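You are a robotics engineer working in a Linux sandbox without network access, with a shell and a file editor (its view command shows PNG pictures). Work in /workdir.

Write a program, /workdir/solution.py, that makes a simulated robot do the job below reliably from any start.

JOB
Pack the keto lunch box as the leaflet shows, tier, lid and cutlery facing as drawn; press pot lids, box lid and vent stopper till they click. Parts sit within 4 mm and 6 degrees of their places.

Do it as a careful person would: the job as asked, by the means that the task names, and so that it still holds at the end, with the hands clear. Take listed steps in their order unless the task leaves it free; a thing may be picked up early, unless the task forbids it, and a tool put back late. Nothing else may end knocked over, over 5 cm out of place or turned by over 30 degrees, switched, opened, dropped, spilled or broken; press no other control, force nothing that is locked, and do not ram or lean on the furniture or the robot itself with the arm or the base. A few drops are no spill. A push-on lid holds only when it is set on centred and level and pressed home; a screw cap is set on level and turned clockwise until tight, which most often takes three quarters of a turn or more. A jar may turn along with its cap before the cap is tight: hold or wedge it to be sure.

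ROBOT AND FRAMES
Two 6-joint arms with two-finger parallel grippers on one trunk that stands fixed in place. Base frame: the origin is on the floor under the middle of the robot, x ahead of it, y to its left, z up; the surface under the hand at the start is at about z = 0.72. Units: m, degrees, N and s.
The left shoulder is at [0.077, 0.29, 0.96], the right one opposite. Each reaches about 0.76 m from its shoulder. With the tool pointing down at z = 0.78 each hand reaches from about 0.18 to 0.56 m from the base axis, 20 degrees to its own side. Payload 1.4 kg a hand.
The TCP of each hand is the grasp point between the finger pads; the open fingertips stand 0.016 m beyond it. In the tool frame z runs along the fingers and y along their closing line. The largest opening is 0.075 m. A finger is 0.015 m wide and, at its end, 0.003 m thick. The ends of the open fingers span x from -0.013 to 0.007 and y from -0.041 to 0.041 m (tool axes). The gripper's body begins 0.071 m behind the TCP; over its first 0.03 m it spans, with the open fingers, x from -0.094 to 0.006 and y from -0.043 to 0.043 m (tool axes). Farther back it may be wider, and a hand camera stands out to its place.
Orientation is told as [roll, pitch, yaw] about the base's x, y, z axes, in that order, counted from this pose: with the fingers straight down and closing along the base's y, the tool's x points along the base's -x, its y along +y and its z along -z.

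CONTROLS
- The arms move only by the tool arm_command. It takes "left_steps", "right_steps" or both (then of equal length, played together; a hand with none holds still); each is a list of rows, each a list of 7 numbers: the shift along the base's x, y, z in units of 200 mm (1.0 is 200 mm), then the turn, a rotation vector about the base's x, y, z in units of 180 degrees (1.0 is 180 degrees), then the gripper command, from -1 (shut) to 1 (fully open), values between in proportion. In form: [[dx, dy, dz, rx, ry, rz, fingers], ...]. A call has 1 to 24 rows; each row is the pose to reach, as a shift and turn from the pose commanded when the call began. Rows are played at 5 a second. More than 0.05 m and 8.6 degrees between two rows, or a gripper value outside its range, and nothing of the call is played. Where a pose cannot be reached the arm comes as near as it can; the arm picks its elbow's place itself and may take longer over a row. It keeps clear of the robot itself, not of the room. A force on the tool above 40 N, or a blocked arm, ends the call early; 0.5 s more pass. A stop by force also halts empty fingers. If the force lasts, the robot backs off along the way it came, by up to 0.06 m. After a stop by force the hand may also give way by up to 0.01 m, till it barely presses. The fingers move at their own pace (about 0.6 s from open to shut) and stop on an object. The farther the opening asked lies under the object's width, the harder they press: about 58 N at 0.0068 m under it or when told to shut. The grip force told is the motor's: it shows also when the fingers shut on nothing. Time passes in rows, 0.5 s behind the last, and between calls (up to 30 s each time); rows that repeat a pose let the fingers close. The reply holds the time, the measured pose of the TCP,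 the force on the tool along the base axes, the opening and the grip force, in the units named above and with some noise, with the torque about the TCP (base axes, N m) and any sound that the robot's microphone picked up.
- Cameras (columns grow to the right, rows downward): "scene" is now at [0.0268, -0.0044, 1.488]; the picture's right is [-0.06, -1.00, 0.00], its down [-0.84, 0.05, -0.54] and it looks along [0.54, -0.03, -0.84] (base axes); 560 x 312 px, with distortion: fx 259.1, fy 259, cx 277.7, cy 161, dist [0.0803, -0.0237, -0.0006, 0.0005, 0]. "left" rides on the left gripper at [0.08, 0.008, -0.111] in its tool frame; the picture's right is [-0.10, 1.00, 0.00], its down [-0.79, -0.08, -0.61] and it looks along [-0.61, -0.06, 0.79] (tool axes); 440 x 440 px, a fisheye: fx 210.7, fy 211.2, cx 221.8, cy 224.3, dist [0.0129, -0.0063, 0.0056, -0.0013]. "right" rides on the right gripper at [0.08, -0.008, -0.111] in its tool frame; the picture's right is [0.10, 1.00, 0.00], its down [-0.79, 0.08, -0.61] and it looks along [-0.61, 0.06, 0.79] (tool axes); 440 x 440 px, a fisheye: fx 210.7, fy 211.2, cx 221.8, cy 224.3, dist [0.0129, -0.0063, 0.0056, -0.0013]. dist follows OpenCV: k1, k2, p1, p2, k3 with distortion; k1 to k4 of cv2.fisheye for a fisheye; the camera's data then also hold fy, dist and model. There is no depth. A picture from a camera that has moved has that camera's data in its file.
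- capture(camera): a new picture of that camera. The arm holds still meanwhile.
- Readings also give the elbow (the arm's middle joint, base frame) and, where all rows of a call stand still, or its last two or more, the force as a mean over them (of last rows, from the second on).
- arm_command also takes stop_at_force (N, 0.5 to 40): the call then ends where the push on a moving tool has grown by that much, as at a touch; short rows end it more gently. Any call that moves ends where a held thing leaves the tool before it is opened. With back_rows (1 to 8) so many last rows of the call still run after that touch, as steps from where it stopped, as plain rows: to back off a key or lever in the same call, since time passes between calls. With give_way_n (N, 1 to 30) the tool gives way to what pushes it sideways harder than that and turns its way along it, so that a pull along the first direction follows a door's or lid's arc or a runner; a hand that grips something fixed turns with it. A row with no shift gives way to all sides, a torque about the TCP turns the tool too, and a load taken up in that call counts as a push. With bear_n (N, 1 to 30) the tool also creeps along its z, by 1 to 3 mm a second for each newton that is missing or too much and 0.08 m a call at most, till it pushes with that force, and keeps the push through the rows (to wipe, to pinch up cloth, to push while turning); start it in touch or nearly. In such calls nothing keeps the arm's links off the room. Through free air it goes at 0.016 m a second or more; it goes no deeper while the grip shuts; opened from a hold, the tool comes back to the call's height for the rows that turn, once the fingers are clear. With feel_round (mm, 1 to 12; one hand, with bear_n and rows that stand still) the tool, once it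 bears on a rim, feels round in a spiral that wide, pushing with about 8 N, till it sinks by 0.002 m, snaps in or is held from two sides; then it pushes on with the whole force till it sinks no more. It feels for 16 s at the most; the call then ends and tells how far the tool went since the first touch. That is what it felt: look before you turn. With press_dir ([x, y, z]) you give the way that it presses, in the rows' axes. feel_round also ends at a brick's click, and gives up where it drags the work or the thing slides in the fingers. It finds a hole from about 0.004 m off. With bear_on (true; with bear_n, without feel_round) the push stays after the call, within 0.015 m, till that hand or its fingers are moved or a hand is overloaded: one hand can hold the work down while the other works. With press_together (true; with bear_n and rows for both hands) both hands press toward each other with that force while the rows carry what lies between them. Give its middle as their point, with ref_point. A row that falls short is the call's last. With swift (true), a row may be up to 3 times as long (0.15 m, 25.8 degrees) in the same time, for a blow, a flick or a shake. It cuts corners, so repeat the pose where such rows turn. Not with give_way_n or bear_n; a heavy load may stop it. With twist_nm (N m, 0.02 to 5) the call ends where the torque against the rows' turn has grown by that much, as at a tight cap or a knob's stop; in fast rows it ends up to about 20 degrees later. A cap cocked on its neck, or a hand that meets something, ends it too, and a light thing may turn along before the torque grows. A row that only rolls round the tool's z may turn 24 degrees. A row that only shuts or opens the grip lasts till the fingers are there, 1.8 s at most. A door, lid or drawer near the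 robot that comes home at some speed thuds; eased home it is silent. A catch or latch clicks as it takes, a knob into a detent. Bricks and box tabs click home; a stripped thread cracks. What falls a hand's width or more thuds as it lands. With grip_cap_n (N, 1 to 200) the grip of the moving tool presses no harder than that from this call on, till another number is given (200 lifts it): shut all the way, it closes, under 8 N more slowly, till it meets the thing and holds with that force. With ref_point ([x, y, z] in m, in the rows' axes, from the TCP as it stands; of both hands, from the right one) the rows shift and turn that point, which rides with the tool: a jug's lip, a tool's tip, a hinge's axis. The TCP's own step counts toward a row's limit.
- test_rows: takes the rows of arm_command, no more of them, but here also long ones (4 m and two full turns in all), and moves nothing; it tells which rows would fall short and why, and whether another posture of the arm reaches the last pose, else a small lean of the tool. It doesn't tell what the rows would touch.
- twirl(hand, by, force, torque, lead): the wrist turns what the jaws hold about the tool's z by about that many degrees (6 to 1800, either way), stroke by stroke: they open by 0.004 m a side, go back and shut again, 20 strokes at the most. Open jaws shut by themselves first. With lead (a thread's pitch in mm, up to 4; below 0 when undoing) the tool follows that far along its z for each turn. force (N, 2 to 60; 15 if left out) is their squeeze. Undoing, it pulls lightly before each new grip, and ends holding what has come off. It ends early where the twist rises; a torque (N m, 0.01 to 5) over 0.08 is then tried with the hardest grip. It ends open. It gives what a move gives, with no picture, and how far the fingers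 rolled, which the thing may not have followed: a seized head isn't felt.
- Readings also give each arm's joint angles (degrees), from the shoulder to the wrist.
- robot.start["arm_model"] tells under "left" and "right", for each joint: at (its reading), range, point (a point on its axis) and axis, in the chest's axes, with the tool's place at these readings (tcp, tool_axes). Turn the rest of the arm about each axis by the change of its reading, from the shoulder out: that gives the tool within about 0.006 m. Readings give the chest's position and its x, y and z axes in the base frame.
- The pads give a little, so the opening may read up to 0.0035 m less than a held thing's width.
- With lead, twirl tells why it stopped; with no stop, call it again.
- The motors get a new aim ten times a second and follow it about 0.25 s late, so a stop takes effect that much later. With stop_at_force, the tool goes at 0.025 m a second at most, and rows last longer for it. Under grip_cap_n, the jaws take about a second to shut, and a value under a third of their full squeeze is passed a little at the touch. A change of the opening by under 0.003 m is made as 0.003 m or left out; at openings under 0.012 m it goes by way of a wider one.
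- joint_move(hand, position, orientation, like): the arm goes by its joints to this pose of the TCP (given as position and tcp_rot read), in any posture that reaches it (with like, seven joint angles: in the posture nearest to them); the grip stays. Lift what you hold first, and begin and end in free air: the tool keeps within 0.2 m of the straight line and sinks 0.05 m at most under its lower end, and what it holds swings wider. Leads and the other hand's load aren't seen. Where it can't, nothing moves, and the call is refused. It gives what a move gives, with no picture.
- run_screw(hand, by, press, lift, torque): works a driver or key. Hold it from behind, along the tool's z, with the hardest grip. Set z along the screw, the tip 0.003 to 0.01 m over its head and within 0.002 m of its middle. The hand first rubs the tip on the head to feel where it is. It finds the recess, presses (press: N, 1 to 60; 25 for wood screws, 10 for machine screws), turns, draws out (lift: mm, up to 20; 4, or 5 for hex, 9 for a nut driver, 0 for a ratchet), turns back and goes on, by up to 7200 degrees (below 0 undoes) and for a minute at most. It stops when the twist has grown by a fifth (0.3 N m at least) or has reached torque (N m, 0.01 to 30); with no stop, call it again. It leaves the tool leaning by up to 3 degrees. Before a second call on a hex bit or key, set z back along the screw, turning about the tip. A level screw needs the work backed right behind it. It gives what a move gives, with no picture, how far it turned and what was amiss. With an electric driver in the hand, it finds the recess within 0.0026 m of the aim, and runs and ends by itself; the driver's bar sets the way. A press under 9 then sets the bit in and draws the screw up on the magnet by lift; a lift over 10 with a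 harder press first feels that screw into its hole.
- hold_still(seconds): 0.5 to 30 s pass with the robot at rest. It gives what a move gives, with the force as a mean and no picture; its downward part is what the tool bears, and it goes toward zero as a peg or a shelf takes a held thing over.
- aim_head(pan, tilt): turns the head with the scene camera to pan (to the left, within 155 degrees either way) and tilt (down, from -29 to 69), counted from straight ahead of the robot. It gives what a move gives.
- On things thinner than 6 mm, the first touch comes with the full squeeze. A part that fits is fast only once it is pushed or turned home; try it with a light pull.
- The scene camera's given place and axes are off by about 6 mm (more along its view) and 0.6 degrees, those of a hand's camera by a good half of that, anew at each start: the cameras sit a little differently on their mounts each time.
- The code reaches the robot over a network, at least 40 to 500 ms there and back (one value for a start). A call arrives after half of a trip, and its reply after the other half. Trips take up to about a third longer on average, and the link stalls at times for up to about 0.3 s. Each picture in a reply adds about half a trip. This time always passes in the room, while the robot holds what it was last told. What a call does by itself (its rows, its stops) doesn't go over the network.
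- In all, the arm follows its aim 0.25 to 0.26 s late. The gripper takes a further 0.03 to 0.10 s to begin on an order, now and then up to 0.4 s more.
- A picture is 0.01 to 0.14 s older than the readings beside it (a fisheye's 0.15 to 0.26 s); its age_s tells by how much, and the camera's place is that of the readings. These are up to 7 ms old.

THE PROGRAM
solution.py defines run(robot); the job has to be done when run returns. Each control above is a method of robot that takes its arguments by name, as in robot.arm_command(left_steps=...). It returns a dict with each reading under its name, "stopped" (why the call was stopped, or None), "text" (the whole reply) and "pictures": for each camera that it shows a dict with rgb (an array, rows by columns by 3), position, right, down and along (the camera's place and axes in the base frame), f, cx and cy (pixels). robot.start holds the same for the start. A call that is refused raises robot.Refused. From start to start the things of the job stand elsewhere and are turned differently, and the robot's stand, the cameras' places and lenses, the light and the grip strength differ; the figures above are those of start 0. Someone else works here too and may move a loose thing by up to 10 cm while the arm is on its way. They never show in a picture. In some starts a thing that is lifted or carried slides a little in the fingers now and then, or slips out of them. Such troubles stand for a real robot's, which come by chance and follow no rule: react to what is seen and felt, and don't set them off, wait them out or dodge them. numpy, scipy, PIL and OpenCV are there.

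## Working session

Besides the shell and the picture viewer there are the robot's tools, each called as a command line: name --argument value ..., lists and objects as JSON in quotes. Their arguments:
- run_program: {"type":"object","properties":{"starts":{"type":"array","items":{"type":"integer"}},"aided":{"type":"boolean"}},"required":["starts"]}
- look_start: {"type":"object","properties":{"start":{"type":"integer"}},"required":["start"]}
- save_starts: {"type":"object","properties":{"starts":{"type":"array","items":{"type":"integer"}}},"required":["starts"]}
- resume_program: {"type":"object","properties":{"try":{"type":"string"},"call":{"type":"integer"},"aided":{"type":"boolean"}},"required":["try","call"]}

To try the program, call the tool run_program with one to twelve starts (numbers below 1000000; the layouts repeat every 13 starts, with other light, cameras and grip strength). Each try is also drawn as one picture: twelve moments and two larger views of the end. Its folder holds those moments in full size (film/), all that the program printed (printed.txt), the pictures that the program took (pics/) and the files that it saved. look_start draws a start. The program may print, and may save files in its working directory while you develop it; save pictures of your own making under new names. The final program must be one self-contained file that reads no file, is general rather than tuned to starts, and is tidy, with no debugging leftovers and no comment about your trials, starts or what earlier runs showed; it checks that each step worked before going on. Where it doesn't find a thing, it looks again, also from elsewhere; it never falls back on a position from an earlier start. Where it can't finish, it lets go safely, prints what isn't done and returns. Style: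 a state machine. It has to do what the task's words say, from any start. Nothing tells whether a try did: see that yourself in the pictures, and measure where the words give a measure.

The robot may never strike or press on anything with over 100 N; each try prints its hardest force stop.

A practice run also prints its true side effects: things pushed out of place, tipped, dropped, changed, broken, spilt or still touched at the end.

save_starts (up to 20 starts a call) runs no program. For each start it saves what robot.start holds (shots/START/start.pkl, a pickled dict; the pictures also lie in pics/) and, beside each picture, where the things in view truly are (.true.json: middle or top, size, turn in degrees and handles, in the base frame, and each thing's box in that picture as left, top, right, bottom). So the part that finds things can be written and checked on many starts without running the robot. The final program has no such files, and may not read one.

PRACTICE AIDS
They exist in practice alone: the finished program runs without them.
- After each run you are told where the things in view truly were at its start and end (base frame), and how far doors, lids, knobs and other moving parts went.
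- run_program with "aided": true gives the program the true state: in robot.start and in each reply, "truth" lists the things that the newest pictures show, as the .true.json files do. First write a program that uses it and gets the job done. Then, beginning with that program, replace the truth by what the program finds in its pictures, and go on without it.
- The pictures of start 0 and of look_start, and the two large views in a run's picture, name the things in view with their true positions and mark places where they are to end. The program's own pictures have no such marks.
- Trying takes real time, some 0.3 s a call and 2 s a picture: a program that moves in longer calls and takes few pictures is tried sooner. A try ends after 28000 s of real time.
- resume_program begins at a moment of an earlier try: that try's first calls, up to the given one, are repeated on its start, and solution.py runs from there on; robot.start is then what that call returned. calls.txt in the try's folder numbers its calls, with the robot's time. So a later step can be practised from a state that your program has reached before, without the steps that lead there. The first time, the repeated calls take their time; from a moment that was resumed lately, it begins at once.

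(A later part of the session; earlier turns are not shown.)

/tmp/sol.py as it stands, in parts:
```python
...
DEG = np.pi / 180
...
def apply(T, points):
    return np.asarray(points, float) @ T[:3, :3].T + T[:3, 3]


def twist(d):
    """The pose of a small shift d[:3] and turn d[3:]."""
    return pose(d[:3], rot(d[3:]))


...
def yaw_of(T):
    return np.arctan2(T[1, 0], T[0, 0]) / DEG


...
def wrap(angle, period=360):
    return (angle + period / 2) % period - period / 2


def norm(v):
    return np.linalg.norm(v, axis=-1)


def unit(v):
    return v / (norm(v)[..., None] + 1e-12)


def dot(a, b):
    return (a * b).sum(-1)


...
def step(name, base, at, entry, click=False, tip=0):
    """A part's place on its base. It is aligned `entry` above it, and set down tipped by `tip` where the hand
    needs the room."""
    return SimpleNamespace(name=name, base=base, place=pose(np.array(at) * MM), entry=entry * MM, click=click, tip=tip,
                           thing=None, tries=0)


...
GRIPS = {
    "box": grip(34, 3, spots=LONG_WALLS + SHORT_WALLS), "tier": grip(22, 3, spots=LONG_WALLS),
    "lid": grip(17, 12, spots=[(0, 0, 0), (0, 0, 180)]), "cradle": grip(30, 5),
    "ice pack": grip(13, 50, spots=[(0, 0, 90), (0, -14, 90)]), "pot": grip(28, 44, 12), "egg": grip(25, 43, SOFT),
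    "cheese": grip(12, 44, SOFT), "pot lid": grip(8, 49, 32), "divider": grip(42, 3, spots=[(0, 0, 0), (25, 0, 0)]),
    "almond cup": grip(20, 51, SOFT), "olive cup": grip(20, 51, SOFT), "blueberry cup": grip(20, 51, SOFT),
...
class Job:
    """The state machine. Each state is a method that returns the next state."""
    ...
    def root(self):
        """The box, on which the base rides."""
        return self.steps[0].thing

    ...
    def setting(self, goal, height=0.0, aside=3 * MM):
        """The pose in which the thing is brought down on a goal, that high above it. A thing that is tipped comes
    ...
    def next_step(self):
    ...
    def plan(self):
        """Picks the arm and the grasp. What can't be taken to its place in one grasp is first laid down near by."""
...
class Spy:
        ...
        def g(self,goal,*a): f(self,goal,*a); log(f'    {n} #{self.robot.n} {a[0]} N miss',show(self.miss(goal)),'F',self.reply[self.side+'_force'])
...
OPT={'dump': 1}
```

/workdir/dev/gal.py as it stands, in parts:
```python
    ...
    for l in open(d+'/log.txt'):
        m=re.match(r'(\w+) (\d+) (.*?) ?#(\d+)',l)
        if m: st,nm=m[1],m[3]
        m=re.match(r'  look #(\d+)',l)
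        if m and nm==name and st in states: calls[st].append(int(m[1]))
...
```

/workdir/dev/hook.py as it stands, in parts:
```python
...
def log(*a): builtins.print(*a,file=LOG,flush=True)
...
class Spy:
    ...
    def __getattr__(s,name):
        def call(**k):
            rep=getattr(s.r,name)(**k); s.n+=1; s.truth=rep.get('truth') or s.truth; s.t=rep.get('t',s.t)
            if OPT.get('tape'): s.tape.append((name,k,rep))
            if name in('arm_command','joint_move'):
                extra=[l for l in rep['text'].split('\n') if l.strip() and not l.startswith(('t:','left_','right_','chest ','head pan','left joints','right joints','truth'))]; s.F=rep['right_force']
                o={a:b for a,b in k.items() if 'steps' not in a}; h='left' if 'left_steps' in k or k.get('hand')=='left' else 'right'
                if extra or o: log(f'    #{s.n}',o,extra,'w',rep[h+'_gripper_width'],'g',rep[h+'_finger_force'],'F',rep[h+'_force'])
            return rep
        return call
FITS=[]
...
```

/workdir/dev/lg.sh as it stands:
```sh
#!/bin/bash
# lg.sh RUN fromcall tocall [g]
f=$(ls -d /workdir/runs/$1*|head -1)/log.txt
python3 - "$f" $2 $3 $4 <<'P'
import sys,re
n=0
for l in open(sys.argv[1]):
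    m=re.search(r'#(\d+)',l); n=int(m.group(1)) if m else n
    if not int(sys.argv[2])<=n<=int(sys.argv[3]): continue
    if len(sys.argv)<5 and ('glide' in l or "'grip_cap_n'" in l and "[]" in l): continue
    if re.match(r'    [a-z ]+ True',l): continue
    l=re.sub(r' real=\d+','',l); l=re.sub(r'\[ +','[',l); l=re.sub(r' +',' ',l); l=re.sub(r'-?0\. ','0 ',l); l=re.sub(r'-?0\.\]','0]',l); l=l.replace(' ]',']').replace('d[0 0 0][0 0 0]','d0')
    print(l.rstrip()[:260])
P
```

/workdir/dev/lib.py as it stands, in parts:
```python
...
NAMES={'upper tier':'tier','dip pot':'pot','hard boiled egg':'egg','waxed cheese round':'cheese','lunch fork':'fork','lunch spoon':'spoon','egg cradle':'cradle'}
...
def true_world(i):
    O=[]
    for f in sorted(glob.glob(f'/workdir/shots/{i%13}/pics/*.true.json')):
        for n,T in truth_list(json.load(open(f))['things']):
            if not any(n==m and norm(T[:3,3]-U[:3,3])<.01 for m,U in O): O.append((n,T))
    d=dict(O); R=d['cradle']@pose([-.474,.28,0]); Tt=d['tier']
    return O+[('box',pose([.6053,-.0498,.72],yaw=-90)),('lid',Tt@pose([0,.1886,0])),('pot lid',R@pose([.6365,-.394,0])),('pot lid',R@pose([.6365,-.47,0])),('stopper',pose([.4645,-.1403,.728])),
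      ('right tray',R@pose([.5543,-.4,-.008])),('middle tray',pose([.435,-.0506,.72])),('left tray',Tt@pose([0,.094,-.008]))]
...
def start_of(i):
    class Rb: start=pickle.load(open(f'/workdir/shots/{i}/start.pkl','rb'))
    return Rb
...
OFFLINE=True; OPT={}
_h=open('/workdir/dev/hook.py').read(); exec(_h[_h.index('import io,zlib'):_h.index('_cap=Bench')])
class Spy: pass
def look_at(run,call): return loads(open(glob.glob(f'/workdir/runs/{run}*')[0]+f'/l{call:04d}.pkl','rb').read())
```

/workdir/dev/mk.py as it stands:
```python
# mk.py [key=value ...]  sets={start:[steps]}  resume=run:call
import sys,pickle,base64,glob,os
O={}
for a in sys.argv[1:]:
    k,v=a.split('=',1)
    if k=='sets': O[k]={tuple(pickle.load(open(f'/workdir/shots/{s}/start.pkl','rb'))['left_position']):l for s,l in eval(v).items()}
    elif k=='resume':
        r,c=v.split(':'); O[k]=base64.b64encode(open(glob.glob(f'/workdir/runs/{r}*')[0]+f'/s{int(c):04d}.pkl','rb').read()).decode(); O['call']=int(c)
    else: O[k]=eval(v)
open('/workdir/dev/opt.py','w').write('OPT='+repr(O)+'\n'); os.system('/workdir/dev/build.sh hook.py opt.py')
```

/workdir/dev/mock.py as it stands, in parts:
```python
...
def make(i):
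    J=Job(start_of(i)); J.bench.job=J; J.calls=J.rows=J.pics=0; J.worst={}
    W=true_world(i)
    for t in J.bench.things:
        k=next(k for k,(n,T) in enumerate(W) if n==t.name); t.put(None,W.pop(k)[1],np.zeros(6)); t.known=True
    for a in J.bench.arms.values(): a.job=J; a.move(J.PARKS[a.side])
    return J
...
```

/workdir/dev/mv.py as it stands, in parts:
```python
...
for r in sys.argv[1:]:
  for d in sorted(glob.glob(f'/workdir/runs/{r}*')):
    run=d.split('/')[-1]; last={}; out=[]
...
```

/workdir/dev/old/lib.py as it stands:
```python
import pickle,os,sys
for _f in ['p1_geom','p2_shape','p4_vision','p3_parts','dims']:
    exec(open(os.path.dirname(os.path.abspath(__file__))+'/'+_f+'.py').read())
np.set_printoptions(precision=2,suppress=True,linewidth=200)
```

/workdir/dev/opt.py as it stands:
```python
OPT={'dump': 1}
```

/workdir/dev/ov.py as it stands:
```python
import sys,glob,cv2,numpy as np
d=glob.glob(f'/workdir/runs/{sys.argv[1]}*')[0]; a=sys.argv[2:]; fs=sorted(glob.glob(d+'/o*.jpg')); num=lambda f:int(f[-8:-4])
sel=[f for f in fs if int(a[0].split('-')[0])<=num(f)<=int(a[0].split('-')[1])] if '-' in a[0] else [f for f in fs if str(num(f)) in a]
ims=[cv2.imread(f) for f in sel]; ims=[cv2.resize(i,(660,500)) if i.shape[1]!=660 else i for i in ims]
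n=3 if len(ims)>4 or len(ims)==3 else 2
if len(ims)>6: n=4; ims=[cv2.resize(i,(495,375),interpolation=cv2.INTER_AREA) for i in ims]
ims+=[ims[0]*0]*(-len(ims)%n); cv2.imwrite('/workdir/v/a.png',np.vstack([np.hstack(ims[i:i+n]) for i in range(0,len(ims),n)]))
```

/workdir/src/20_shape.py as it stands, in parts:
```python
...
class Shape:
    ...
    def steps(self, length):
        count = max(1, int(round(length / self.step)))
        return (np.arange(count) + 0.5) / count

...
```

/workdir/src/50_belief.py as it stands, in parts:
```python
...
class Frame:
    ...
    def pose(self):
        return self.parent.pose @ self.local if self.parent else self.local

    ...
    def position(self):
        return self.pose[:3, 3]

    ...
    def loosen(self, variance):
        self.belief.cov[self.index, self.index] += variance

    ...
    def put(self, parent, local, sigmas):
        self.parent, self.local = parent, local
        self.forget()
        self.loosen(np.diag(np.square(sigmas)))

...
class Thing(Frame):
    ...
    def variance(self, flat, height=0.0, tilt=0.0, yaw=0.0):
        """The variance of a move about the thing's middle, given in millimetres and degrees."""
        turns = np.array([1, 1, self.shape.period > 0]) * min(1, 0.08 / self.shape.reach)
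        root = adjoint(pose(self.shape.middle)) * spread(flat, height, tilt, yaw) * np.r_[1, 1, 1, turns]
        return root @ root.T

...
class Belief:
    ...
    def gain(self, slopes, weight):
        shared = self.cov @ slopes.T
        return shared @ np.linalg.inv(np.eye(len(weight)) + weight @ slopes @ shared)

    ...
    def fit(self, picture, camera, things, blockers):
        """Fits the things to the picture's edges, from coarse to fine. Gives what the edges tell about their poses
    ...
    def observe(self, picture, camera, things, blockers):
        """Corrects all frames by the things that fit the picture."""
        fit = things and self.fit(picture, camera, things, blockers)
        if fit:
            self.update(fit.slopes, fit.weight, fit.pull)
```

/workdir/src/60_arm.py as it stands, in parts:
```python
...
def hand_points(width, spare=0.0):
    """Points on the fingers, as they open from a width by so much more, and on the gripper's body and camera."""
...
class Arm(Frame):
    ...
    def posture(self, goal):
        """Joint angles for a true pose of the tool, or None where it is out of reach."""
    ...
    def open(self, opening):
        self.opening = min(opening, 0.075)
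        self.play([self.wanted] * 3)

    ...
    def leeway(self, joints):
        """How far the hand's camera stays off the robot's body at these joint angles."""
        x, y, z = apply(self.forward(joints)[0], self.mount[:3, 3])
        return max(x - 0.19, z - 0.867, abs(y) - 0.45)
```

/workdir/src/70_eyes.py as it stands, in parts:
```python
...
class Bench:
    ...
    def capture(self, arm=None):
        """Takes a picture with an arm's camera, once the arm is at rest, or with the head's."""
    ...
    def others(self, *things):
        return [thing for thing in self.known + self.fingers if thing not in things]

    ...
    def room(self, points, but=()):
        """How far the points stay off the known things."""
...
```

```bash
cd /workdir/dev && ./lg.sh 021_start21 174 201 g | cut -c1-230; python3 ov.py 021_start21 189 191 193 194 199 201
```

```text
 look #174 cam[0.1 0.7 0] | box 117 0.88 d[0.2 0 0][0 0 0] | egg 16 0.58 d[-0.3 0 0.2][0 -0.1 0] | err[-2.6 3. -0.1] tilt 0.3/0 | off[0.6 0 0.3][-0.1 -0.1 0] lift 0.4 Fz -0.1 w 49.8
 truth [0.335, -0.381, 0.754] [0.726, 0.782] -69.0 0
next_step 6 egg #174 t=496
plan 6 egg #174 t=496
 grasp right lean 20 yaw -0 -> -102 [515. -247.7 765.] [260.2 -376.1 761.]
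approach 6 egg #174 t=496
 look #176 cam[0.1 -0.8 0.1] | egg 30 0.91 d0 | err[-1.5 2.3 -0.3] tilt 0.1/0
pick 6 egg #176 t=505
 glide #177 miss [-0.3 0.5 -1.2][0 0.1 0] bias [0 0 0][0 0 0] F [-2.5, -0.5, 0.2]
 look #178 cam[-0.2 0.1 -0.2] | egg 34 0.89 d0 | err[-1.4 2.3 -0.3] tilt 0.1/0
 glide #179 miss [1. 1.3 0.9][0 -0.1 0] bias [-0.1 0.2 -0.6][0 0.1 0] F [-0.8, 0.1, 0.0]
 #180 {'grip_cap_n': 5} [] w 0.0417 g 13.2 F [-1.5, -1.3, 0.1]
 #181 {'grip_cap_n': 5} [] w 0.0417 g 7.5 F [-2.6, 0.3, -0.2]
 look #182 cam[0 0.3 -0.3] | err[-1. 2. -0.5] tilt 0.0/0
 glide #183 miss [4.4 0.4 7.7][0.2 -1.2 0.1] bias [0.4 0.9 -0.2][0 0 0] F [-5.7, -0.6, -1.4]
carry 6 egg #183 t=526
 look #185 cam[-0.3 1.2 -0.1] | egg 27 0.80 d0 | err[-0.5 1.5 0] tilt 2.5/3 | off[-179. 213.7 80.3][-2.3 1.4 102.4] lift 80.1 Fz -3.0 w 41.7
 look #187 cam[0.1 0.2 -0.1] | box 93 0.89 d[0.1 0 0.1][0 0 0] | egg 27 0.69 d[-0.1 0 0.1][0 0 0] | err[-3.1 3.4 0.5] tilt 0.5/1 | off[-2.6 1.2 90.5][-0.1 0.7 0.6] lift 90.8 Fz -0.8 w 41.7
 glide #188 miss [1. -1.7 0.8][-0.1 -0.2 -0.1] bias [0.4 0.9 -0.2][0 0 0] F [-0.2, -0.4, -0.3]
align 6 egg #188 t=540
 glide #189 miss [1.8 0.8 0.7][0.1 -0.2 0.1] bias [0.9 0 0.2][-0.1 -0.1 -0.1] F [0.3, 0.5, -1.5]
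 glide #190 miss [-0.7 -1.5 0.2][0 0 -0.2] bias [1.8 0.4 0.6][-0.1 -0.2 0] F [-0.2, -0.4, -1.7]
 glide #191 miss [0.9 0.4 -0.1][-0.2 -0.2 0.4] bias [1.4 -0.3 0.7][-0.1 -0.2 -0.1] F [2.4, 1.1, -1.8]
 look #192 cam[0 -0.1 0] | box 48 0.89 d[0.1 0 0][0 0 0] | egg 28 0.74 d[-0.1 0 0.1][0 0 0] | err[-2.9 3.7 1.1] tilt 0.5/0 | off[0.5 -1. 10.1][-0.3 0.1 -0.4] lift 10.2 Fz -1.8 w 41.7
lower 6 egg #192 t=556
 glide #193 miss [-0.1 -0.7 -1.][-0.1 0 -0.3] bias [1.8 -0.1 0.6][-0.2 -0.2 0.1] F [-2.2, -0.2, 1.2]
 look #194 cam[-0.4 -1.1 0.1] | box 39 0.86 d[-0.1 0 0][0 0 0] | egg 22 0.68 d0 | err[-3.3 3.6 0.9] tilt 0.3/0 | off[0.5 -0.2 -0.1][0 0.1 -0.1] lift -0.1 Fz 1.2 w 41.7
release 6 egg #194 t=562
 glide #197 miss [0.7 0.5 0.4][0 -0.1 -0.2] bias [0 0 0][0 0 0] F [0.9, 0.6, -0.7]
check 6 egg #198 t=572
 look #199 cam[-0.2 -0.5 -0.1] | box 106 0.88 d[0.3 0.1 0][0 0 -0.1] | egg 30 0.38 d[0.6 0.7 0.1][-0.2 -0.1 0] | err[-8.9 4.4 1.1] tilt 0.5/8 | off[1.5 0.3 0.1][-0.2 -0.1 -0.2] lift 0.1 Fz -1.5 w 49.8
 look #201 cam[0 -0.4 0.1] | box 116 0.88 d[-0.1 -0.1 0][0 0 -0.1] | egg 16 0.46 d[-0.5 0.4 0.2][0 0 0] | err[-8.6 4.9 1.4] tilt 0.5/8 | off[1. 0.7 0.3][-0.2 -0.1 -0.2] lift 0.3 Fz -0.4 w 49.8
 truth [0.269, -0.384, 0.753] [0.722, 0.785] 167.0 8
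next_step 7 egg #201 t=576
plan 7 cheese #201 t=576
 grasp right lean 20 yaw -12 -> -6 [595.7 -320.1 750.2] [329.7 -459. 766.2]
approach 7 cheese #201 t=576
```

View /workdir/v/a.png

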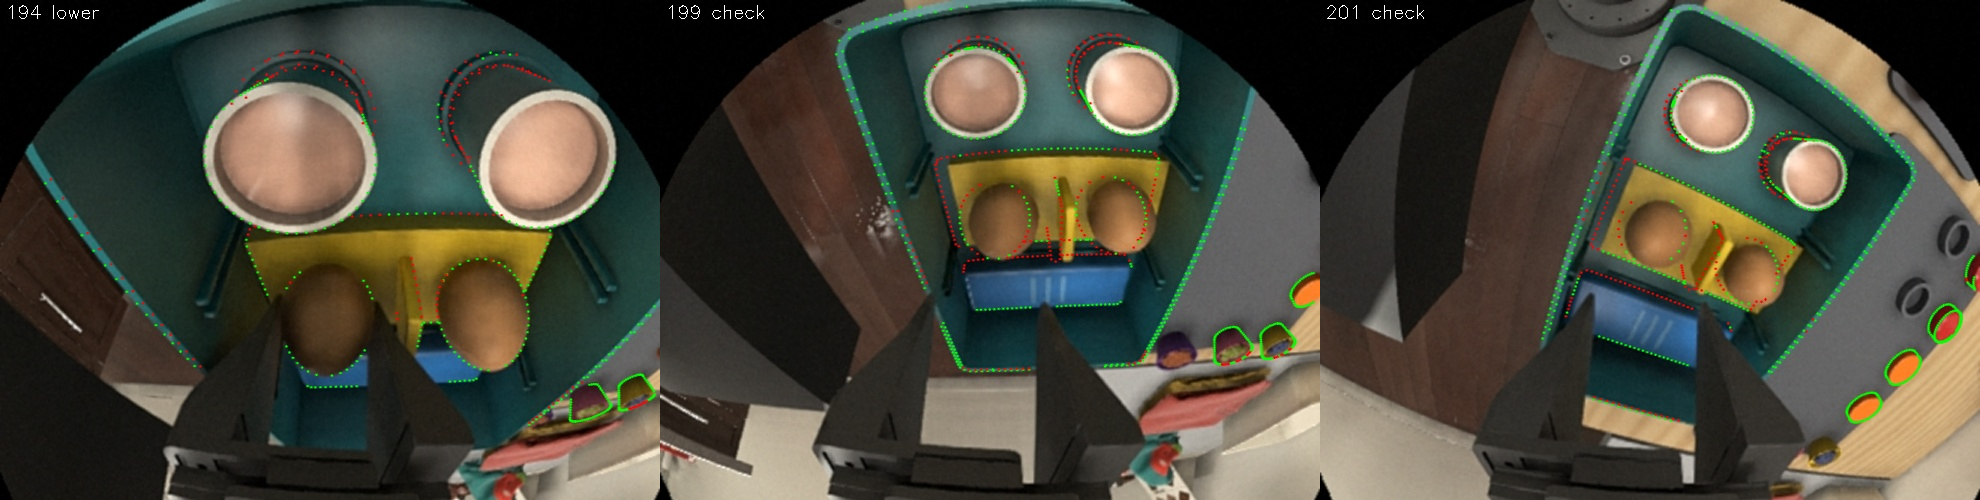

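```bash
cd /workdir/dev && cat mock.py | cut -c1-250
```

```text
"""kinematic mock: python3 mock.py layouts... [v]"""
from lib import *
V='v' in sys.argv
def play(self,path,**o):
    J=self.job; J.calls+=(len(path)+23)//24; J.rows+=len(path)
    for q in path:
        self.wanted=self.ordered=self.joints=q; self.correct(0); T=self.pose
        lee=self.leeway(q); J.worst['lee']=min(J.worst.get('lee',1),lee)
        J.worst['lim']=min(J.worst.get('lim',9),np.minimum(q-self.limits[:,0],self.limits[:,1]-q).min()/DEG/1e3)
        if len(path)!=24 or q is path[-1]:
            r=J.bench.room(apply(T,np.vstack(hand_points(self.width))),[J.thing]); J.worst['room']=min(J.worst.get('room',1),r)
            if r<-.0005 and 'w' in sys.argv: print('   ',J.state,round(r*1e3,1),T[:3,3]*1e3,self.width,[t.name for t in J.bench.known if t is not J.thing and J.bench.room(apply(T,np.vstack(hand_points(self.width))),[u for u in J.bench.known if u is n
            if J.held and J.state in('carry',):
                if J.thing.position[2]>.76: J.worst['load']=min(J.worst.get('load',1),J.bench.room(apply(J.thing.pose,J.thing.shape.edges[::3,:3]),[J.thing])); J.worst['tilt']=min(J.worst.get('tilt',0),-tilt_of(J.thing.pose)/1e3)
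    w=GRIPS[J.thing.name].width if J.thing else 0
    self.width=max(self.opening,w); self.squeeze=99; self.reply={**self.reply,self.side+'_force':[0,0,40]}
Arm.play=play; Arm.press=lambda s,*a:setattr(s,'clicks',1)
def look(self,arm,*s,**k):
    self.job.calls+=1; self.job.pics+=1
    for t in self.things: t.shown,t.match=99,1
Bench.look=look; Bench.face=lambda *a:None
_sh=Arm.shut
def make(i):
    J=Job(start_of(i)); J.bench.job=J; J.calls=J.rows=J.pics=0; J.worst={}
    W=true_world(i)
    for t in J.bench.things:
        k=next(k for k,(n,T) in enumerate(W) if n==t.name); t.put(None,W.pop(k)[1],np.zeros(6)); t.known=True
    for a in J.bench.arms.values(): a.job=J; a.move(J.PARKS[a.side])
    return J
if __name__=='__main__':
  for i in [int(a) for a in sys.argv[1:] if a.isdigit()]:
    J=make(i); state=J.next_step; t0=time.time(); line=''
    if 'up' in sys.argv: only=[0]+list(range(13,21))
    elif 'low' in sys.argv: only=range(7)
    else: only=range(21)
    while state:
        J.state=state.__name__
        while J.state=='next_step' and J.done<21 and J.done not in only: J.done+=1
        if J.state=='seek': print(i,'NO PLAN',J.done,J.thing.name); J.thing.known=True; J.done+=1; state=J.next_step; continue
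        state=state()
        if J.state=='plan' and state==J.approach:
            T=J.thing.pose@J.grasp; U=J.setting(J.goal)@J.grasp; a=J.arm; J.worst={}
            line='%2d %2d %-13s %s lean %3.0f g(%4.0f %4.0f) yaw %4.0f>%4.0f j6 %4.0f>%4.0f'%(i,J.done,J.thing.name,a.side[0],np.degrees(np.arcsin(-T[2,0])),*apply(J.grasp,PINCH)[:2]*1e3,wrap(yaw_of(T)+180),wrap(yaw_of(U)+180),a.posture(T)[5]/DEG,a.p
        if J.state=='check':
            w={k:round(v*1e3) for k,v in J.worst.items()}
            if V or w['room']<1 or w['lee']<8 or w.get('load',9)<3: print(line,' '.join(f'{k} {v}' for k,v in w.items()))
    print(i,'calls',J.calls,'pics',J.pics,'rows',J.rows,'cpu %.0f'%(time.time()-t0))
```

```bash
cd /workdir/dev && cat > plans.py <<'E'
"""planner only: python3 plans.py x y layouts..."""
from mock import *
Job.STATION=np.array([float(sys.argv[1]),float(sys.argv[2])])
only=eval(os.environ.get('ONLY','range(21)'))
for i in map(int,sys.argv[3:]):
    J=make(i); out=[]; J.state=''; J.use=lambda s:setattr(J,'arm',J.bench.arms[s])
    while J.done<21:
        J.next_step(); t=J.thing
        if J.done not in only and J.done>0:
            t.put(J.steps[J.step.base].thing,J.step.place,np.zeros(6)); J.done+=1; continue
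        if J.plan()!=J.approach: out.append(f'{J.done} NO PLAN'); t.known=True; t.put(J.steps[J.step.base].thing,J.step.place,np.zeros(6)); J.done+=1; continue
        T=t.pose@J.grasp; U=J.setting(J.goal)@J.grasp; a=J.arm; w=GRIPS[t.name].width
        r=[J.bench.room(apply(P,np.vstack(hand_points(w,s))),[t])*1e3 for P,s in((T,J.spare),(U,.006))]
        lim=[np.minimum(q-a.limits[:,0],a.limits[:,1]-q).min()/DEG for q in(a.posture(T),a.posture(U))]
        out.append('%d%s%s l%.0f h%.0f r%.0f/%.0f j%.0f/%.0f b%.0f'%(J.done,t.name[:3],'>'*J.relaying+'L'*(a.side=='left'),np.degrees(np.arcsin(dot(T[:3,2],unit(-T[:3,0]*[1,1,0])))),wrap(yaw_of(U)+180),*r,*lim,a.leeway(a.posture(U))*1e3))
        t.put(J.base,J.place,np.zeros(6))
        if not J.relaying: J.done+=1
    print(i,(J.root.position[:2]*1e3).round(),' | '.join(out))
E
export OMP_NUM_THREADS=1; (python3 plans.py .335 -.38 8 0 > /tmp/p1 & python3 plans.py .335 -.46 8 0 > /tmp/p2; wait); cat /tmp/p1 /tmp/p2; python3 -c "
from lib import *
for i in range(13):
    d=dict(true_world(i)); print(i,(d['cradle'][:2,3]*1e3).round(),round(yaw_of(d['cradle'])),end='; ')"
```

```text
Still running in the background as job /tmp/bash_jobs.1000/cdae54b52399 (pid 7155).
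```

```bash
cat /tmp/p1 /tmp/p2; ps aux | grep plans | head -3; kill -- -$(cat /tmp/bash_jobs.1000/cdae54b52399/pid)
```

```text
8 [ 299. -400.] 0box l24 h0 r50/50 j13/36 b79 | 1cra l4 h-90 r32/24 j44/34 b101 | 2ice l8 h2 r12/5 j44/36 b17 | 3pot l16 h6 r14/1 j37/28 b37 | 4pot l-4 h-54 r15/5 j16/28 b26 | 5egg l20 h-6 r19/5 j49/28 b29 | 6egg l4 h-90 r41/0 j20/26 b65 | 7che l24 h-78 r17/3 j26/37 b111 | 8che l24 h-102 r50/3 j26/27 b91 | 9pot> l20 h54 r13/27 j9/63 b59 | 9pot l-4 h-102 r13/3 j23/25 b151 | 10pot> l28 h54 r14/30 j17/52 b52 | 10pot l-4 h-78 r13/3 j23/24 b51 | 11div l8 h0 r17/10 j14/31 b14 | 12div l24 h0 r50/11 j12/28 b13 | 13tie>L l8 h-90 r20/21 j18/49 b168 | 13tie l4 h90 r17/10 j30/9 b194 | 14alm l4 h-54 r15/13 j13/35 b63 | 15oli l20 h-18 r16/12 j14/25 b35 | 16blu l36 h-78 r50/12 j14/25 b73 | 17lid>L l8 h-90 r50/50 j13/53 b92 | 17lid l-4 h90 r50/16 j31/11 b117 | 18sto l-4 h-30 r50/1 j16/24 b110 | 19spo l0 h90 r43/4 j44/13 b163 | 20for l0 h90 r50/4 j10/9 b101
0 [ 335. -380.] 0box l24 h0 r37/50 j12/39 b59 | 1cra l4 h-90 r32/24 j37/40 b137 | 2ice l8 h2 r8/5 j39/42 b50 | 3pot l16 h6 r15/1 j22/37 b73 | 4pot l-8 h-54 r18/5 j9/39 b67 | 5egg l24 h-6 r16/7 j42/31 b59 | 6egg l4 h6 r22/2 j13/35 b23 | 7che l32 h-18 r16/3 j24/29 b53 | 8che l28 h-102 r50/3 j13/32 b128 | 9pot> l28 h54 r13/30 j10/52 b52 | 9pot l0 h-90 r16/3 j31/29 b173 | 10pot> l32 h54 r18/32 j10/48 b49 | 10pot l-4 h-6 r13/3 j23/42 b39 | 11div l8 h0 r17/10 j14/39 b50 | 12div l20 h0 r50/9 j14/32 b29 | 13tie>L l8 h-90 r20/21 j9/49 b169 | 13tie l4 h90 r17/10 j30/13 b229 | 14alm l8 h-54 r17/12 j14/41 b83 | 15oli l24 h-30 r10/12 j14/28 b36 | 16blu l40 h-42 r50/9 j11/18 b37 | 17lid>L l12 h-90 r50/50 j8/49 b92 | 17lid l-4 h90 r50/16 j31/16 b153 | 18sto l-4 h-30 r50/1 j16/22 b110 | 19spo l4 h90 r33/4 j47/15 b199 | 20for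 l4 h90 r50/4 j18/12 b107
agent     7180  0.0  0.0   4320  2640 ?        S    14:07   0:00 grep plans
```

```bash
cd /workdir/dev && python3 - <<'E'
s=open('plans.py').read()
s=s.replace("        if not J.relaying: J.done+=1","        if not J.relaying or J.step.tries>3: J.done+=1")
open('plans.py','w').write(s)
E
export OMP_NUM_THREADS=1; (ONLY='range(13)' timeout 200 python3 plans.py .335 -.44 8 0 > /tmp/p1 & ONLY='range(13)' timeout 200 python3 plans.py .335 -.475 8 0 > /tmp/p2; wait); cat /tmp/p1 /tmp/p2; python3 -c "
from lib import *
for i in range(13):
    d=dict(true_world(i)); print(i,(d['cradle'][:2,3]*1e3).round(),round(yaw_of(d['cradle'])),end='; ')
m=start_of(0).start['arm_model']['right']; print(m['range'],m['point'])"
```

```text
8 [ 299. -440.] 0box l24 h0 r50/50 j13/45 b119 | 1cra l4 h-90 r32/24 j44/39 b101 | 2ice l8 h2 r12/5 j44/41 b57 | 3pot l-4 h-126 r15/5 j15/9 b179 | 4pot l-4 h-54 r15/5 j16/32 b26 | 5egg l20 h-6 r19/5 j49/33 b29 | 6egg l20 h18 r50/4 j50/21 b33 | 7che l20 h-6 r16/2 j16/45 b66 | 8che l20 h-6 r50/2 j17/33 b66 | 9pot> l20 h54 r13/27 j9/63 b59 | 9pot l-4 h-114 r13/3 j23/21 b166 | 10pot> l28 h54 r14/30 j17/52 b52 | 10pot l-4 h-78 r13/3 j23/28 b51 | 11div l8 h0 r17/10 j14/34 b14 | 12div l20 h0 r50/9 j14/33 b38
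0 [ 335. -440.] 0box l24 h0 r37/50 j12/51 b119 | 1cra l4 h-90 r32/24 j37/47 b137 | 2ice l8 h2 r8/5 j39/49 b57 | 3pot l16 h6 r13/1 j11/39 b73 | 4pot l0 h-42 r21/6 j13/38 b45 | 5egg l24 h-6 r16/7 j42/37 b59 | 6egg l20 h18 r50/4 j33/28 b33 | 7che l32 h-18 r16/3 j24/38 b53 | 8che l28 h-18 r50/2 j13/29 b38 | 9pot> l32 h54 r11/32 j10/48 b49 | 9pot l-4 h-114 r13/3 j23/18 b202 | 10pot> l28 h54 r50/30 j10/52 b52 | 10pot l-4 h-6 r13/3 j23/44 b39 | 11div l8 h0 r17/10 j14/42 b50 | 12div l20 h0 r50/9 j14/40 b38
8 [ 319. -515.] 0box l24 h0 r50/50 j13/57 b194 | 1cra l4 h-90 r32/24 j44/50 b121 | 2ice l8 h2 r0/5 j44/59 b132 | 3pot l-4 h-138 r16/8 j15/8 b211 | 4pot l0 h-42 r16/6 j13/42 b29 | 5egg l24 h-6 r19/7 j55/44 b60 | 6egg l16 h-6 r50/7 j43/38 b62 | 7che l24 h-78 r17/3 j26/59 b131 | 8che l20 h-6 r50/2 j17/52 b141 | 9pot> l28 h54 r12/30 j17/52 b52 | 9pot l-4 h-102 r13/3 j23/43 b171 | 10pot> l20 h54 r50/27 j9/63 b59 | 10pot l-4 h-42 r13/3 j23/46 b36 | 11div l8 h0 r17/10 j14/47 b34 | 12div l20 h0 r50/9 j14/50 b113
0 [ 335. -475.] 0box l24 h0 r37/50 j12/59 b154 | 1cra l4 h-90 r32/24 j37/51 b137 | 2ice l8 h2 r8/5 j39/55 b92 | 3pot l-8 h-126 r14/6 j9/14 b210 | 4pot l0 h-42 r21/6 j13/41 b45 | 5egg l24 h-6 r19/7 j42/41 b59 | 6egg l16 h6 r50/7 j25/35 b44 | 7che l36 h-54 r16/4 j31/39 b95 | 8che l28 h-18 r50/2 j13/36 b73 | 9pot> l32 h54 r11/32 j10/48 b49 | 9pot l-4 h-114 r13/3 j23/24 b202 | 10pot> l28 h54 r50/30 j10/52 b52 | 10pot l-4 h-30 r13/3 j23/47 b44 | 11div l8 h0 r17/10 j14/46 b50 | 12div l20 h0 r50/9 j14/46 b73
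0 [ 474. -280.] 0; 1 [ 474. -280.] 0; 2 [ 474. -280.] 0; 3 [ 474. -280.] 0; 4 [ 465. -283.] 0; 5 [ 474. -280.] 0; 6 [ 469. -283.] -1; 7 [ 474. -280.] 0; 8 [ 434. -293.] 3; 9 [ 457. -288.] 0; 10 [ 474. -280.] 0; 11 [ 474. -280.] 0; 12 [ 482. -285.] -1; [[-148.0, 173.0], [-88.0, 118.0], [0.0, 0.0], [2.0, 175.0], [-88.0, 88.0], [2.0, 178.0], [-118.0, 118.0]] [[0.06, -0.3, -0.0409], [0.0751, -0.3131, 0.0], [0.0751, -0.3131, 0.0], [0.1568, -0.3839, 0.2409], [0.3472, -0.5492, 0.233], [0.3777, -0.5757, 0.1595], [0.348, -0.5504, 0.1237]]
```

```bash
cd /workdir && cat dev/build.sh; sed -n 190,200p runs/021_start21/calls.txt | cut -c1-300; ls runs/021_start21/s01[89]*
```

```text
#!/bin/bash
# build.sh [extra dev files]
cd /workdir
for f in src/[0-9]*.py; do cat $f; echo; echo; done > /tmp/sol.py
for f in "$@"; do cat dev/$f; echo; done >> /tmp/sol.py
python3 - <<'P'
s=open('/tmp/sol.py').read().rstrip()+'\n'
compile(s,'s','exec'); open('/workdir/solution.py','w').write(s)
P
190 550.7 s arm_command
191 556.1 s arm_command
192 556.3 s capture
193 562.4 s arm_command
194 562.5 s capture
195 563.9 s arm_command
196 565.3 s arm_command
197 570.8 s arm_command
198 572.0 s arm_command
199 572.2 s capture
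200 576.1 s arm_command
runs/021_start21/s0188.pkl
runs/021_start21/s0192.pkl
```

```bash
cd /workdir && sed -i 's#for f in src/\[0-9\]\*.py#for f in ${SRC:-src}/[0-9]*.py#' dev/build.sh && python3 - <<'E'
s=open('/workdir/dev/hook.py').read()
s=s.replace("            return rep\n        return call","""                if OPT.get('trace'):
                    c=s.r.capture(camera='right'); s.n+=1
                    log('   trace',s.n,len(k.get('right_steps',[])),rep['right_position'],rep['right_tcp_rot'],rep['right_gripper_width'],rep['right_force'],[(u['name'][:3],u['centre'],u['tilt']) for u in c['truth'] if u['centre'][0]<.4 and 'egg' in u['name']])
            return rep
        return call""")
open('/workdir/dev/hook.py','w').write(s)
E
SRC=/tmp/src_bak4 python3 dev/mk.py resume=021_start21:192 stop=7 trace=1
```

```text
(no output)
```

resume_program --try "021_start21" --call 192 --aided true

```text
start 21: the program ran to its end; ended at 577 s after 15 calls; force stops 0; side effects: none; picture: runs/022_start21/film.png
truly, at the start (base frame, m): upper tier middle [0.54, 0.2, 0.752], turned -1.0 degrees; dip pot middle [0.527, -0.401, 0.748], turned -87.0 degrees; hard boiled egg middle [0.518, -0.25, 0.758], turned -87.0 degrees; hard boiled egg middle [0.522, -0.325, 0.758], turned -87.0 degrees; dip pot middle [0.532, -0.477, 0.748], turned -87.0 degrees; waxed cheese round middle [0.595, -0.245, 0.737], turned -87.0 degrees; waxed cheese round middle [0.599, -0.321, 0.737], turned -87.0 degrees; almond cup middle [0.452, -0.572, 0.742], turned -87.0 degrees; lunch fork middle [0.388, 0.028, 0.739], turned -90.0 degrees; lunch spoon middle [0.388, -0.128, 0.739], turned -90.0 degrees; divider middle [0.446, 0.002, 0.758], turned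 -90.0 degrees; divider middle [0.486, 0.002, 0.758], turned -90.0 degrees; ice pack middle [0.445, -0.454, 0.737], turned 3.0 degrees; egg cradle middle [0.434, -0.293, 0.752], turned 3.0 degrees; olive cup middle [0.532, -0.567, 0.742], turned -87.0 degrees; blueberry cup middle [0.612, -0.562, 0.742], turned -87.0 degrees
truly, at the end (base frame, m): upper tier middle [0.54, 0.2, 0.752], turned -1.0 degrees; dip pot middle [0.334, -0.302, 0.744], turned -69.0 degrees; hard boiled egg middle [0.268, -0.384, 0.753], turned 169.0 degrees; hard boiled egg middle [0.342, -0.383, 0.753], turned -74.0 degrees; dip pot middle [0.264, -0.303, 0.744], turned -21.0 degrees; waxed cheese round middle [0.595, -0.245, 0.737], turned -87.0 degrees; waxed cheese round middle [0.599, -0.321, 0.737], turned -87.0 degrees; almond cup middle [0.452, -0.572, 0.742], turned -87.0 degrees; lunch fork middle [0.388, 0.028, 0.739], turned -90.0 degrees; lunch spoon middle [0.388, -0.128, 0.739], turned -90.0 degrees; divider middle [0.446, 0.002, 0.758], turned -90.0 degrees; divider middle [0.486, 0.002, 0.758], turned -90.0 degrees; ice pack middle [0.298, -0.464, 0.733], turned 90.0 degrees; egg cradle middle [0.306, -0.384, 0.748], turned -90.0 degrees; olive cup middle [0.532, -0.567, 0.742], turned -87.0 degrees; blueberry cup middle [0.612, -0.562, 0.742], turned -87.0 degrees
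done 7 real 42
```

```bash
cd /workdir && grep -E "trace|glide|look|^[a-z]" runs/022_start21/log.txt | cut -c1-330
```

```text
lower 6 egg #192 t=0 real=0
   trace 194 24 [0.2613, -0.377, 0.7602] [-1.3, -19.1, -97.9] 0.0417 [-2.4, -0.5, -0.4] [('har', [0.263, -0.382, 0.753], 0), ('har', [0.335, -0.381, 0.754], 0), ('egg', [0.299, -0.382, 0.748], 0)]
    glide #194 miss [-0.2 -0.9 -1.2][ 0.1  0.  -0.3] bias [ 1.8 -0.1  0.6][-0.2 -0.2  0.1] F [-2.4, -0.5, -0.4]
  look #195 cam[-0.5 -1.4 -0.1] | box 38 0.88 d[-0.  0. -0.][-0.  0. -0.] | egg 21 0.67 d[ 0. -0. -0.][-0. -0. -0.] | err[-3.3  3.5  0.9] tilt 0.4/0 | off[ 0.7 -0.1 -0.2][-0.  -0.1  0. ] lift -0.1 Fz -0.4 w 41.7
release 6 egg #195 t=562 real=13
   trace 197 1 [0.261, -0.3775, 0.7603] [-1.3, -19.1, -98.0] 0.0417 [-0.3, 0.9, -0.3] [('har', [0.263, -0.382, 0.753], 0), ('har', [0.335, -0.381, 0.754], 0), ('egg', [0.299, -0.382, 0.748], 0)]
   trace 199 3 [0.2648, -0.3788, 0.7605] [-0.5, -19.2, -98.3] 0.0498 [0.7, -0.4, 0.3] [('har', [0.27, -0.384, 0.753], 1), ('har', [0.342, -0.383, 0.753], 8), ('egg', [0.306, -0.384, 0.748], 0)]
   trace 201 24 [0.2632, -0.3782, 0.7895] [-0.9, -19.0, -98.0] 0.0498 [0.9, 0.0, -1.2] [('har', [0.268, -0.384, 0.753], 12), ('har', [0.342, -0.383, 0.753], 8), ('egg', [0.306, -0.384, 0.748], 0)]
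    glide #201 miss [ 1.6 -0.8  1.4][-0.3 -0.4 -0.3] bias [0. 0. 0.][0. 0. 0.] F [0.9, 0.0, -1.2]
   trace 203 3 [0.2609, -0.3768, 0.8359] [-1.4, -18.9, -97.8] 0.0498 [-0.1, 0.7, -0.5] [('har', [0.268, -0.384, 0.753], 12), ('har', [0.342, -0.383, 0.753], 8), ('egg', [0.306, -0.384, 0.748], 0)]
check 6 egg #203 t=572 real=34
  look #204 cam[-0.2 -0.6  0.2] | box 107 0.90 d[ 0.2 -0.   0. ][-0.  0. -0.] | egg 30 0.39 d[0.2 0.9 0.1][-0.2 -0.   0. ] | err[-7.7  5.   1.1] tilt 0.4/12 | off[0.9 0.5 0.1][-0.2 -0.  -0.1] lift 0.1 Fz -0.5 w 49.8
   trace 206 13 [0.2657, -0.3967, 0.8356] [0.4, 0.0, -67.8] 0.0498 [-2.3, 3.3, 0.4] [('har', [0.268, -0.384, 0.753], 12), ('har', [0.342, -0.383, 0.753], 8), ('egg', [0.306, -0.384, 0.748], 0)]
  look #207 cam[ 0.4 -0.6  0.1] | box 117 0.88 d[-0.1  0.   0. ][ 0.   0.  -0.1] | egg 16 0.49 d[-0.2  0.2  0.1][ 0. -0.  0.] | err[-7.5  5.2  1.3] tilt 0.4/12 | off[0.7 0.7 0.2][-0.2 -0.  -0.1] lift 0.2 Fz 0.4 w 49.8
```

```bash
cd /workdir/dev && cat > hand.py <<'E'
from lib import *
# hand.py name states runs: error of a thing vs truth, in the gauge of the other things: believed, and after a free fit
name,states=sys.argv[1],sys.argv[2].split(','); import re
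def mid(t,L=None): return apply(t.pose if L is None else L,Z*t.shape.high[2]/2)
def tr(t,truth):
    u=[u for u in truth if NAMES.get(u['name'],u['name'])==t.name]
    return min(u,key=lambda u:norm(mid(t)-u['centre'])) if u else None
for r in sys.argv[3:]:
  for d in sorted(glob.glob(f'/workdir/runs/{r}*')):
    run=d.split('/')[-1]; st=nm=None; out=[]; got={}
    for l in open(d+'/log.txt'):
        m=re.match(r'(\w+) (\d+) (.*?) ?#(\d+)',l)
        if m: st,nm=m[1],m[3]
        m=re.match(r'  look #(\d+)',l)
        if m and nm==name and st in states and st not in got: got[st]=int(m[1])
    for st,c in got.items():
        J,state,truth=look_at(run,c); b=J.bench; t=J.thing
        T=[x for x in b.known if x is not t]; b.belief.observe(b.picture,b.camera,T,b.others(*T))
        ref=[(x,tr(x,truth)) for x in T if x.seen and x.name not in('divider','egg')]; ref=[(norm(x.position-t.position),mid(x)-u['centre']) for x,u in ref if u]
        u=tr(t,truth)
        if not ref or not u: continue
        w=np.array([1/(.03+a)**3 for a,_ in ref]); g=w@np.array([e for _,e in ref])/w.sum(); g[2]=0
        V=t.freedom if t.held else t.variance(2,.3,.2,2); t.loosen(V); f=b.belief.fit(b.picture,b.camera,[t],b.others(t))
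        dd=b.belief.gain(f.slopes,f.weight)[t.index]@f.pull if f else np.zeros(6); R=t.pose[:3,:3].T
        out.append(f"{st} {(R@(mid(t)-u['centre']-g)*1e3).round(1)}>{(R@(mid(t,t.pose@twist(dd))-u['centre']-g)*1e3).round(1)} m{t.match:.2f}")
    if out: print(run[:3]+run[9:],' | '.join(re.sub(r'\[ +','[',re.sub(' +',' ',o)) for o in out))
E
OMP_NUM_THREADS=1 timeout 300 python3 hand.py 'ice pack' approach,pick,carry,align,lower,check 021 020_start0 020_start4
```

```text
02113 approach [-0.4 1.5 -0.3]>[0.2 0. -0.2] m0.88 | pick [-0.3 1.3 -0.3]>[0. 2.5 -0.3] m0.86 | carry [0.6 2.8 -0.6]>[0.6 -0.2 1. ] m0.90 | align [-0. -0.1 0.3]>[-0.1 -0.5 0.9] m0.74 | lower [0.3 -0.1 0. ]>[0.2 -0.6 0.8] m0.75 | check [-0.3 -0.2 1.2]>[0.2 -0.1 -0.2] m0.77
02114 approach [-0.9 1.1 -0.3]>[0.7 0.4 -0.3] m0.92 | pick [1. 0.8 -0.3]>[0.6 -0. -0.1] m0.91 | carry [0.4 2. -0.1]>[0.4 -1.1 1.5] m0.88 | align [-0.1 4.1 -1.6]>[-0.3 2.8 -0.4] m0.79 | lower [0.4 4.3 -1.4]>[0.2 2.4 0. ] m0.77 | check [0.1 3.8 2.3]>[-0.6 1.8 0.9] m0.82
02117 approach [-0.3 1.2 -0.2]>[0.3 0.4 -0.4] m0.90 | pick [-0.2 1.3 -0.3]>[0.2 0.3 -0.3] m0.87 | carry [0.1 1.2 0.1]>[0.2 -1.3 1.4] m0.89 | align [-0. 2.9 0.2]>[-0. 1.7 0.8] m0.74 | lower [-1.1 2.5 -0.1]>[-1. 1.1 0.6] m0.77 | check [-1.1 2.1 1.6]>[-0.5 0.7 0.2] m0.79
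02118 approach [-0.7 2.7 -0.5]>[0.3 1.2 -0.5] m0.90 | pick [-0.5 2.8 -0.4]>[0.4 2.6 -0.1] m0.85 | carry [0.2 2. 0.6]>[0.2 -0.9 1.8] m0.91 | align [-2. -5.3 -38.2]>[-2. -5.3 -38.2] m0.00 | check [0.2 -3.6 -35.2]>[-3.8 -6. -33.4] m0.72
02119 approach [-1.9 1.8 -0.4]>[0.2 -0.5 -0.3] m0.91 | pick [0.2 -0.2 -0.3]>[0.4 -0.7 -0.1] m0.85 | carry [0.2 -1. -0.1]>[0.2 -1.5 0.7] m0.88 | align [-0.1 0.2 0.2]>[-0.1 -0.6 1.1] m0.75 | lower [-0.2 -0.2 0. ]>[-0.2 -1. 0.9] m0.75 | check [-1.3 -0.1 1.9]>[-0.5 -0.1 0.3] m0.76
02121 approach [-1.8 0.9 -0.4]>[0.1 -0.4 -0.4] m0.91 | pick [0.3 -0.3 -0.4]>[0.3 -0.5 -0.2] m0.89 | carry [0. -0.9 0.1]>[-0. -1.2 0.6] m0.90 | align [0.7 -0.2 -0.3]>[0.7 -0.2 0.2] m0.77 | lower [0.6 -0.4 0.3]>[0.6 -0.7 0.8] m0.78 | check [-0.1 -0.1 2.4]>[0.2 -0.2 0.8] m0.78
02122 approach [-1.8 1.5 -0.3]>[-0.2 0.7 -0.4] m0.91 | pick [-1.5 1.4 -0.3]>[0.2 2. -0.2] m0.86 | carry [0.4 1.9 0.6]>[0.4 -0.9 1.8] m0.91 | align [0.7 2.8 0.5]>[0.6 1.8 1. ] m0.76 | lower [0.6 3.2 0.3]>[0.5 2.9 0.8] m0.75 | check [-0.8 3.3 2.6]>[-0.1 1. 1.2] m0.74
02125 approach [-2.7 3.4 -1. ]>[0.3 0.4 -0.8] m0.92 | pick [0.6 0.6 -0.9]>[0.5 2.6 -0.7] m0.86 | carry [0.5 -1.5 0.1]>[0.5 -2. 1. ] m0.91 | align [0.3 0.1 -0.3]>[0.2 -0.4 0.8] m0.75 | lower [-0.2 -0.3 -0.2]>[-0.3 -0.7 1. ] m0.75 | check [-2.3 -0.3 1.4]>[-1.1 -0.1 -0.2] m0.83
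0204 approach [1. 1.1 0.2]>[0.7 0.4 0. ] m0.88 | pick [0.7 1. 0.1]>[0.5 0.1 0.1] m0.88 | carry [0.5 1.8 0.7]>[0.6 -0.9 1.7] m0.90 | align [-0.7 2. -0.1]>[-0.7 1.3 0.3] m0.76 | lower [-0.4 1.7 -0.4]>[-0.4 -0.1 0. ] m0.76 | check [-0.7 1.7 2. ]>[-0.5 -0. 0.7] m0.80
```

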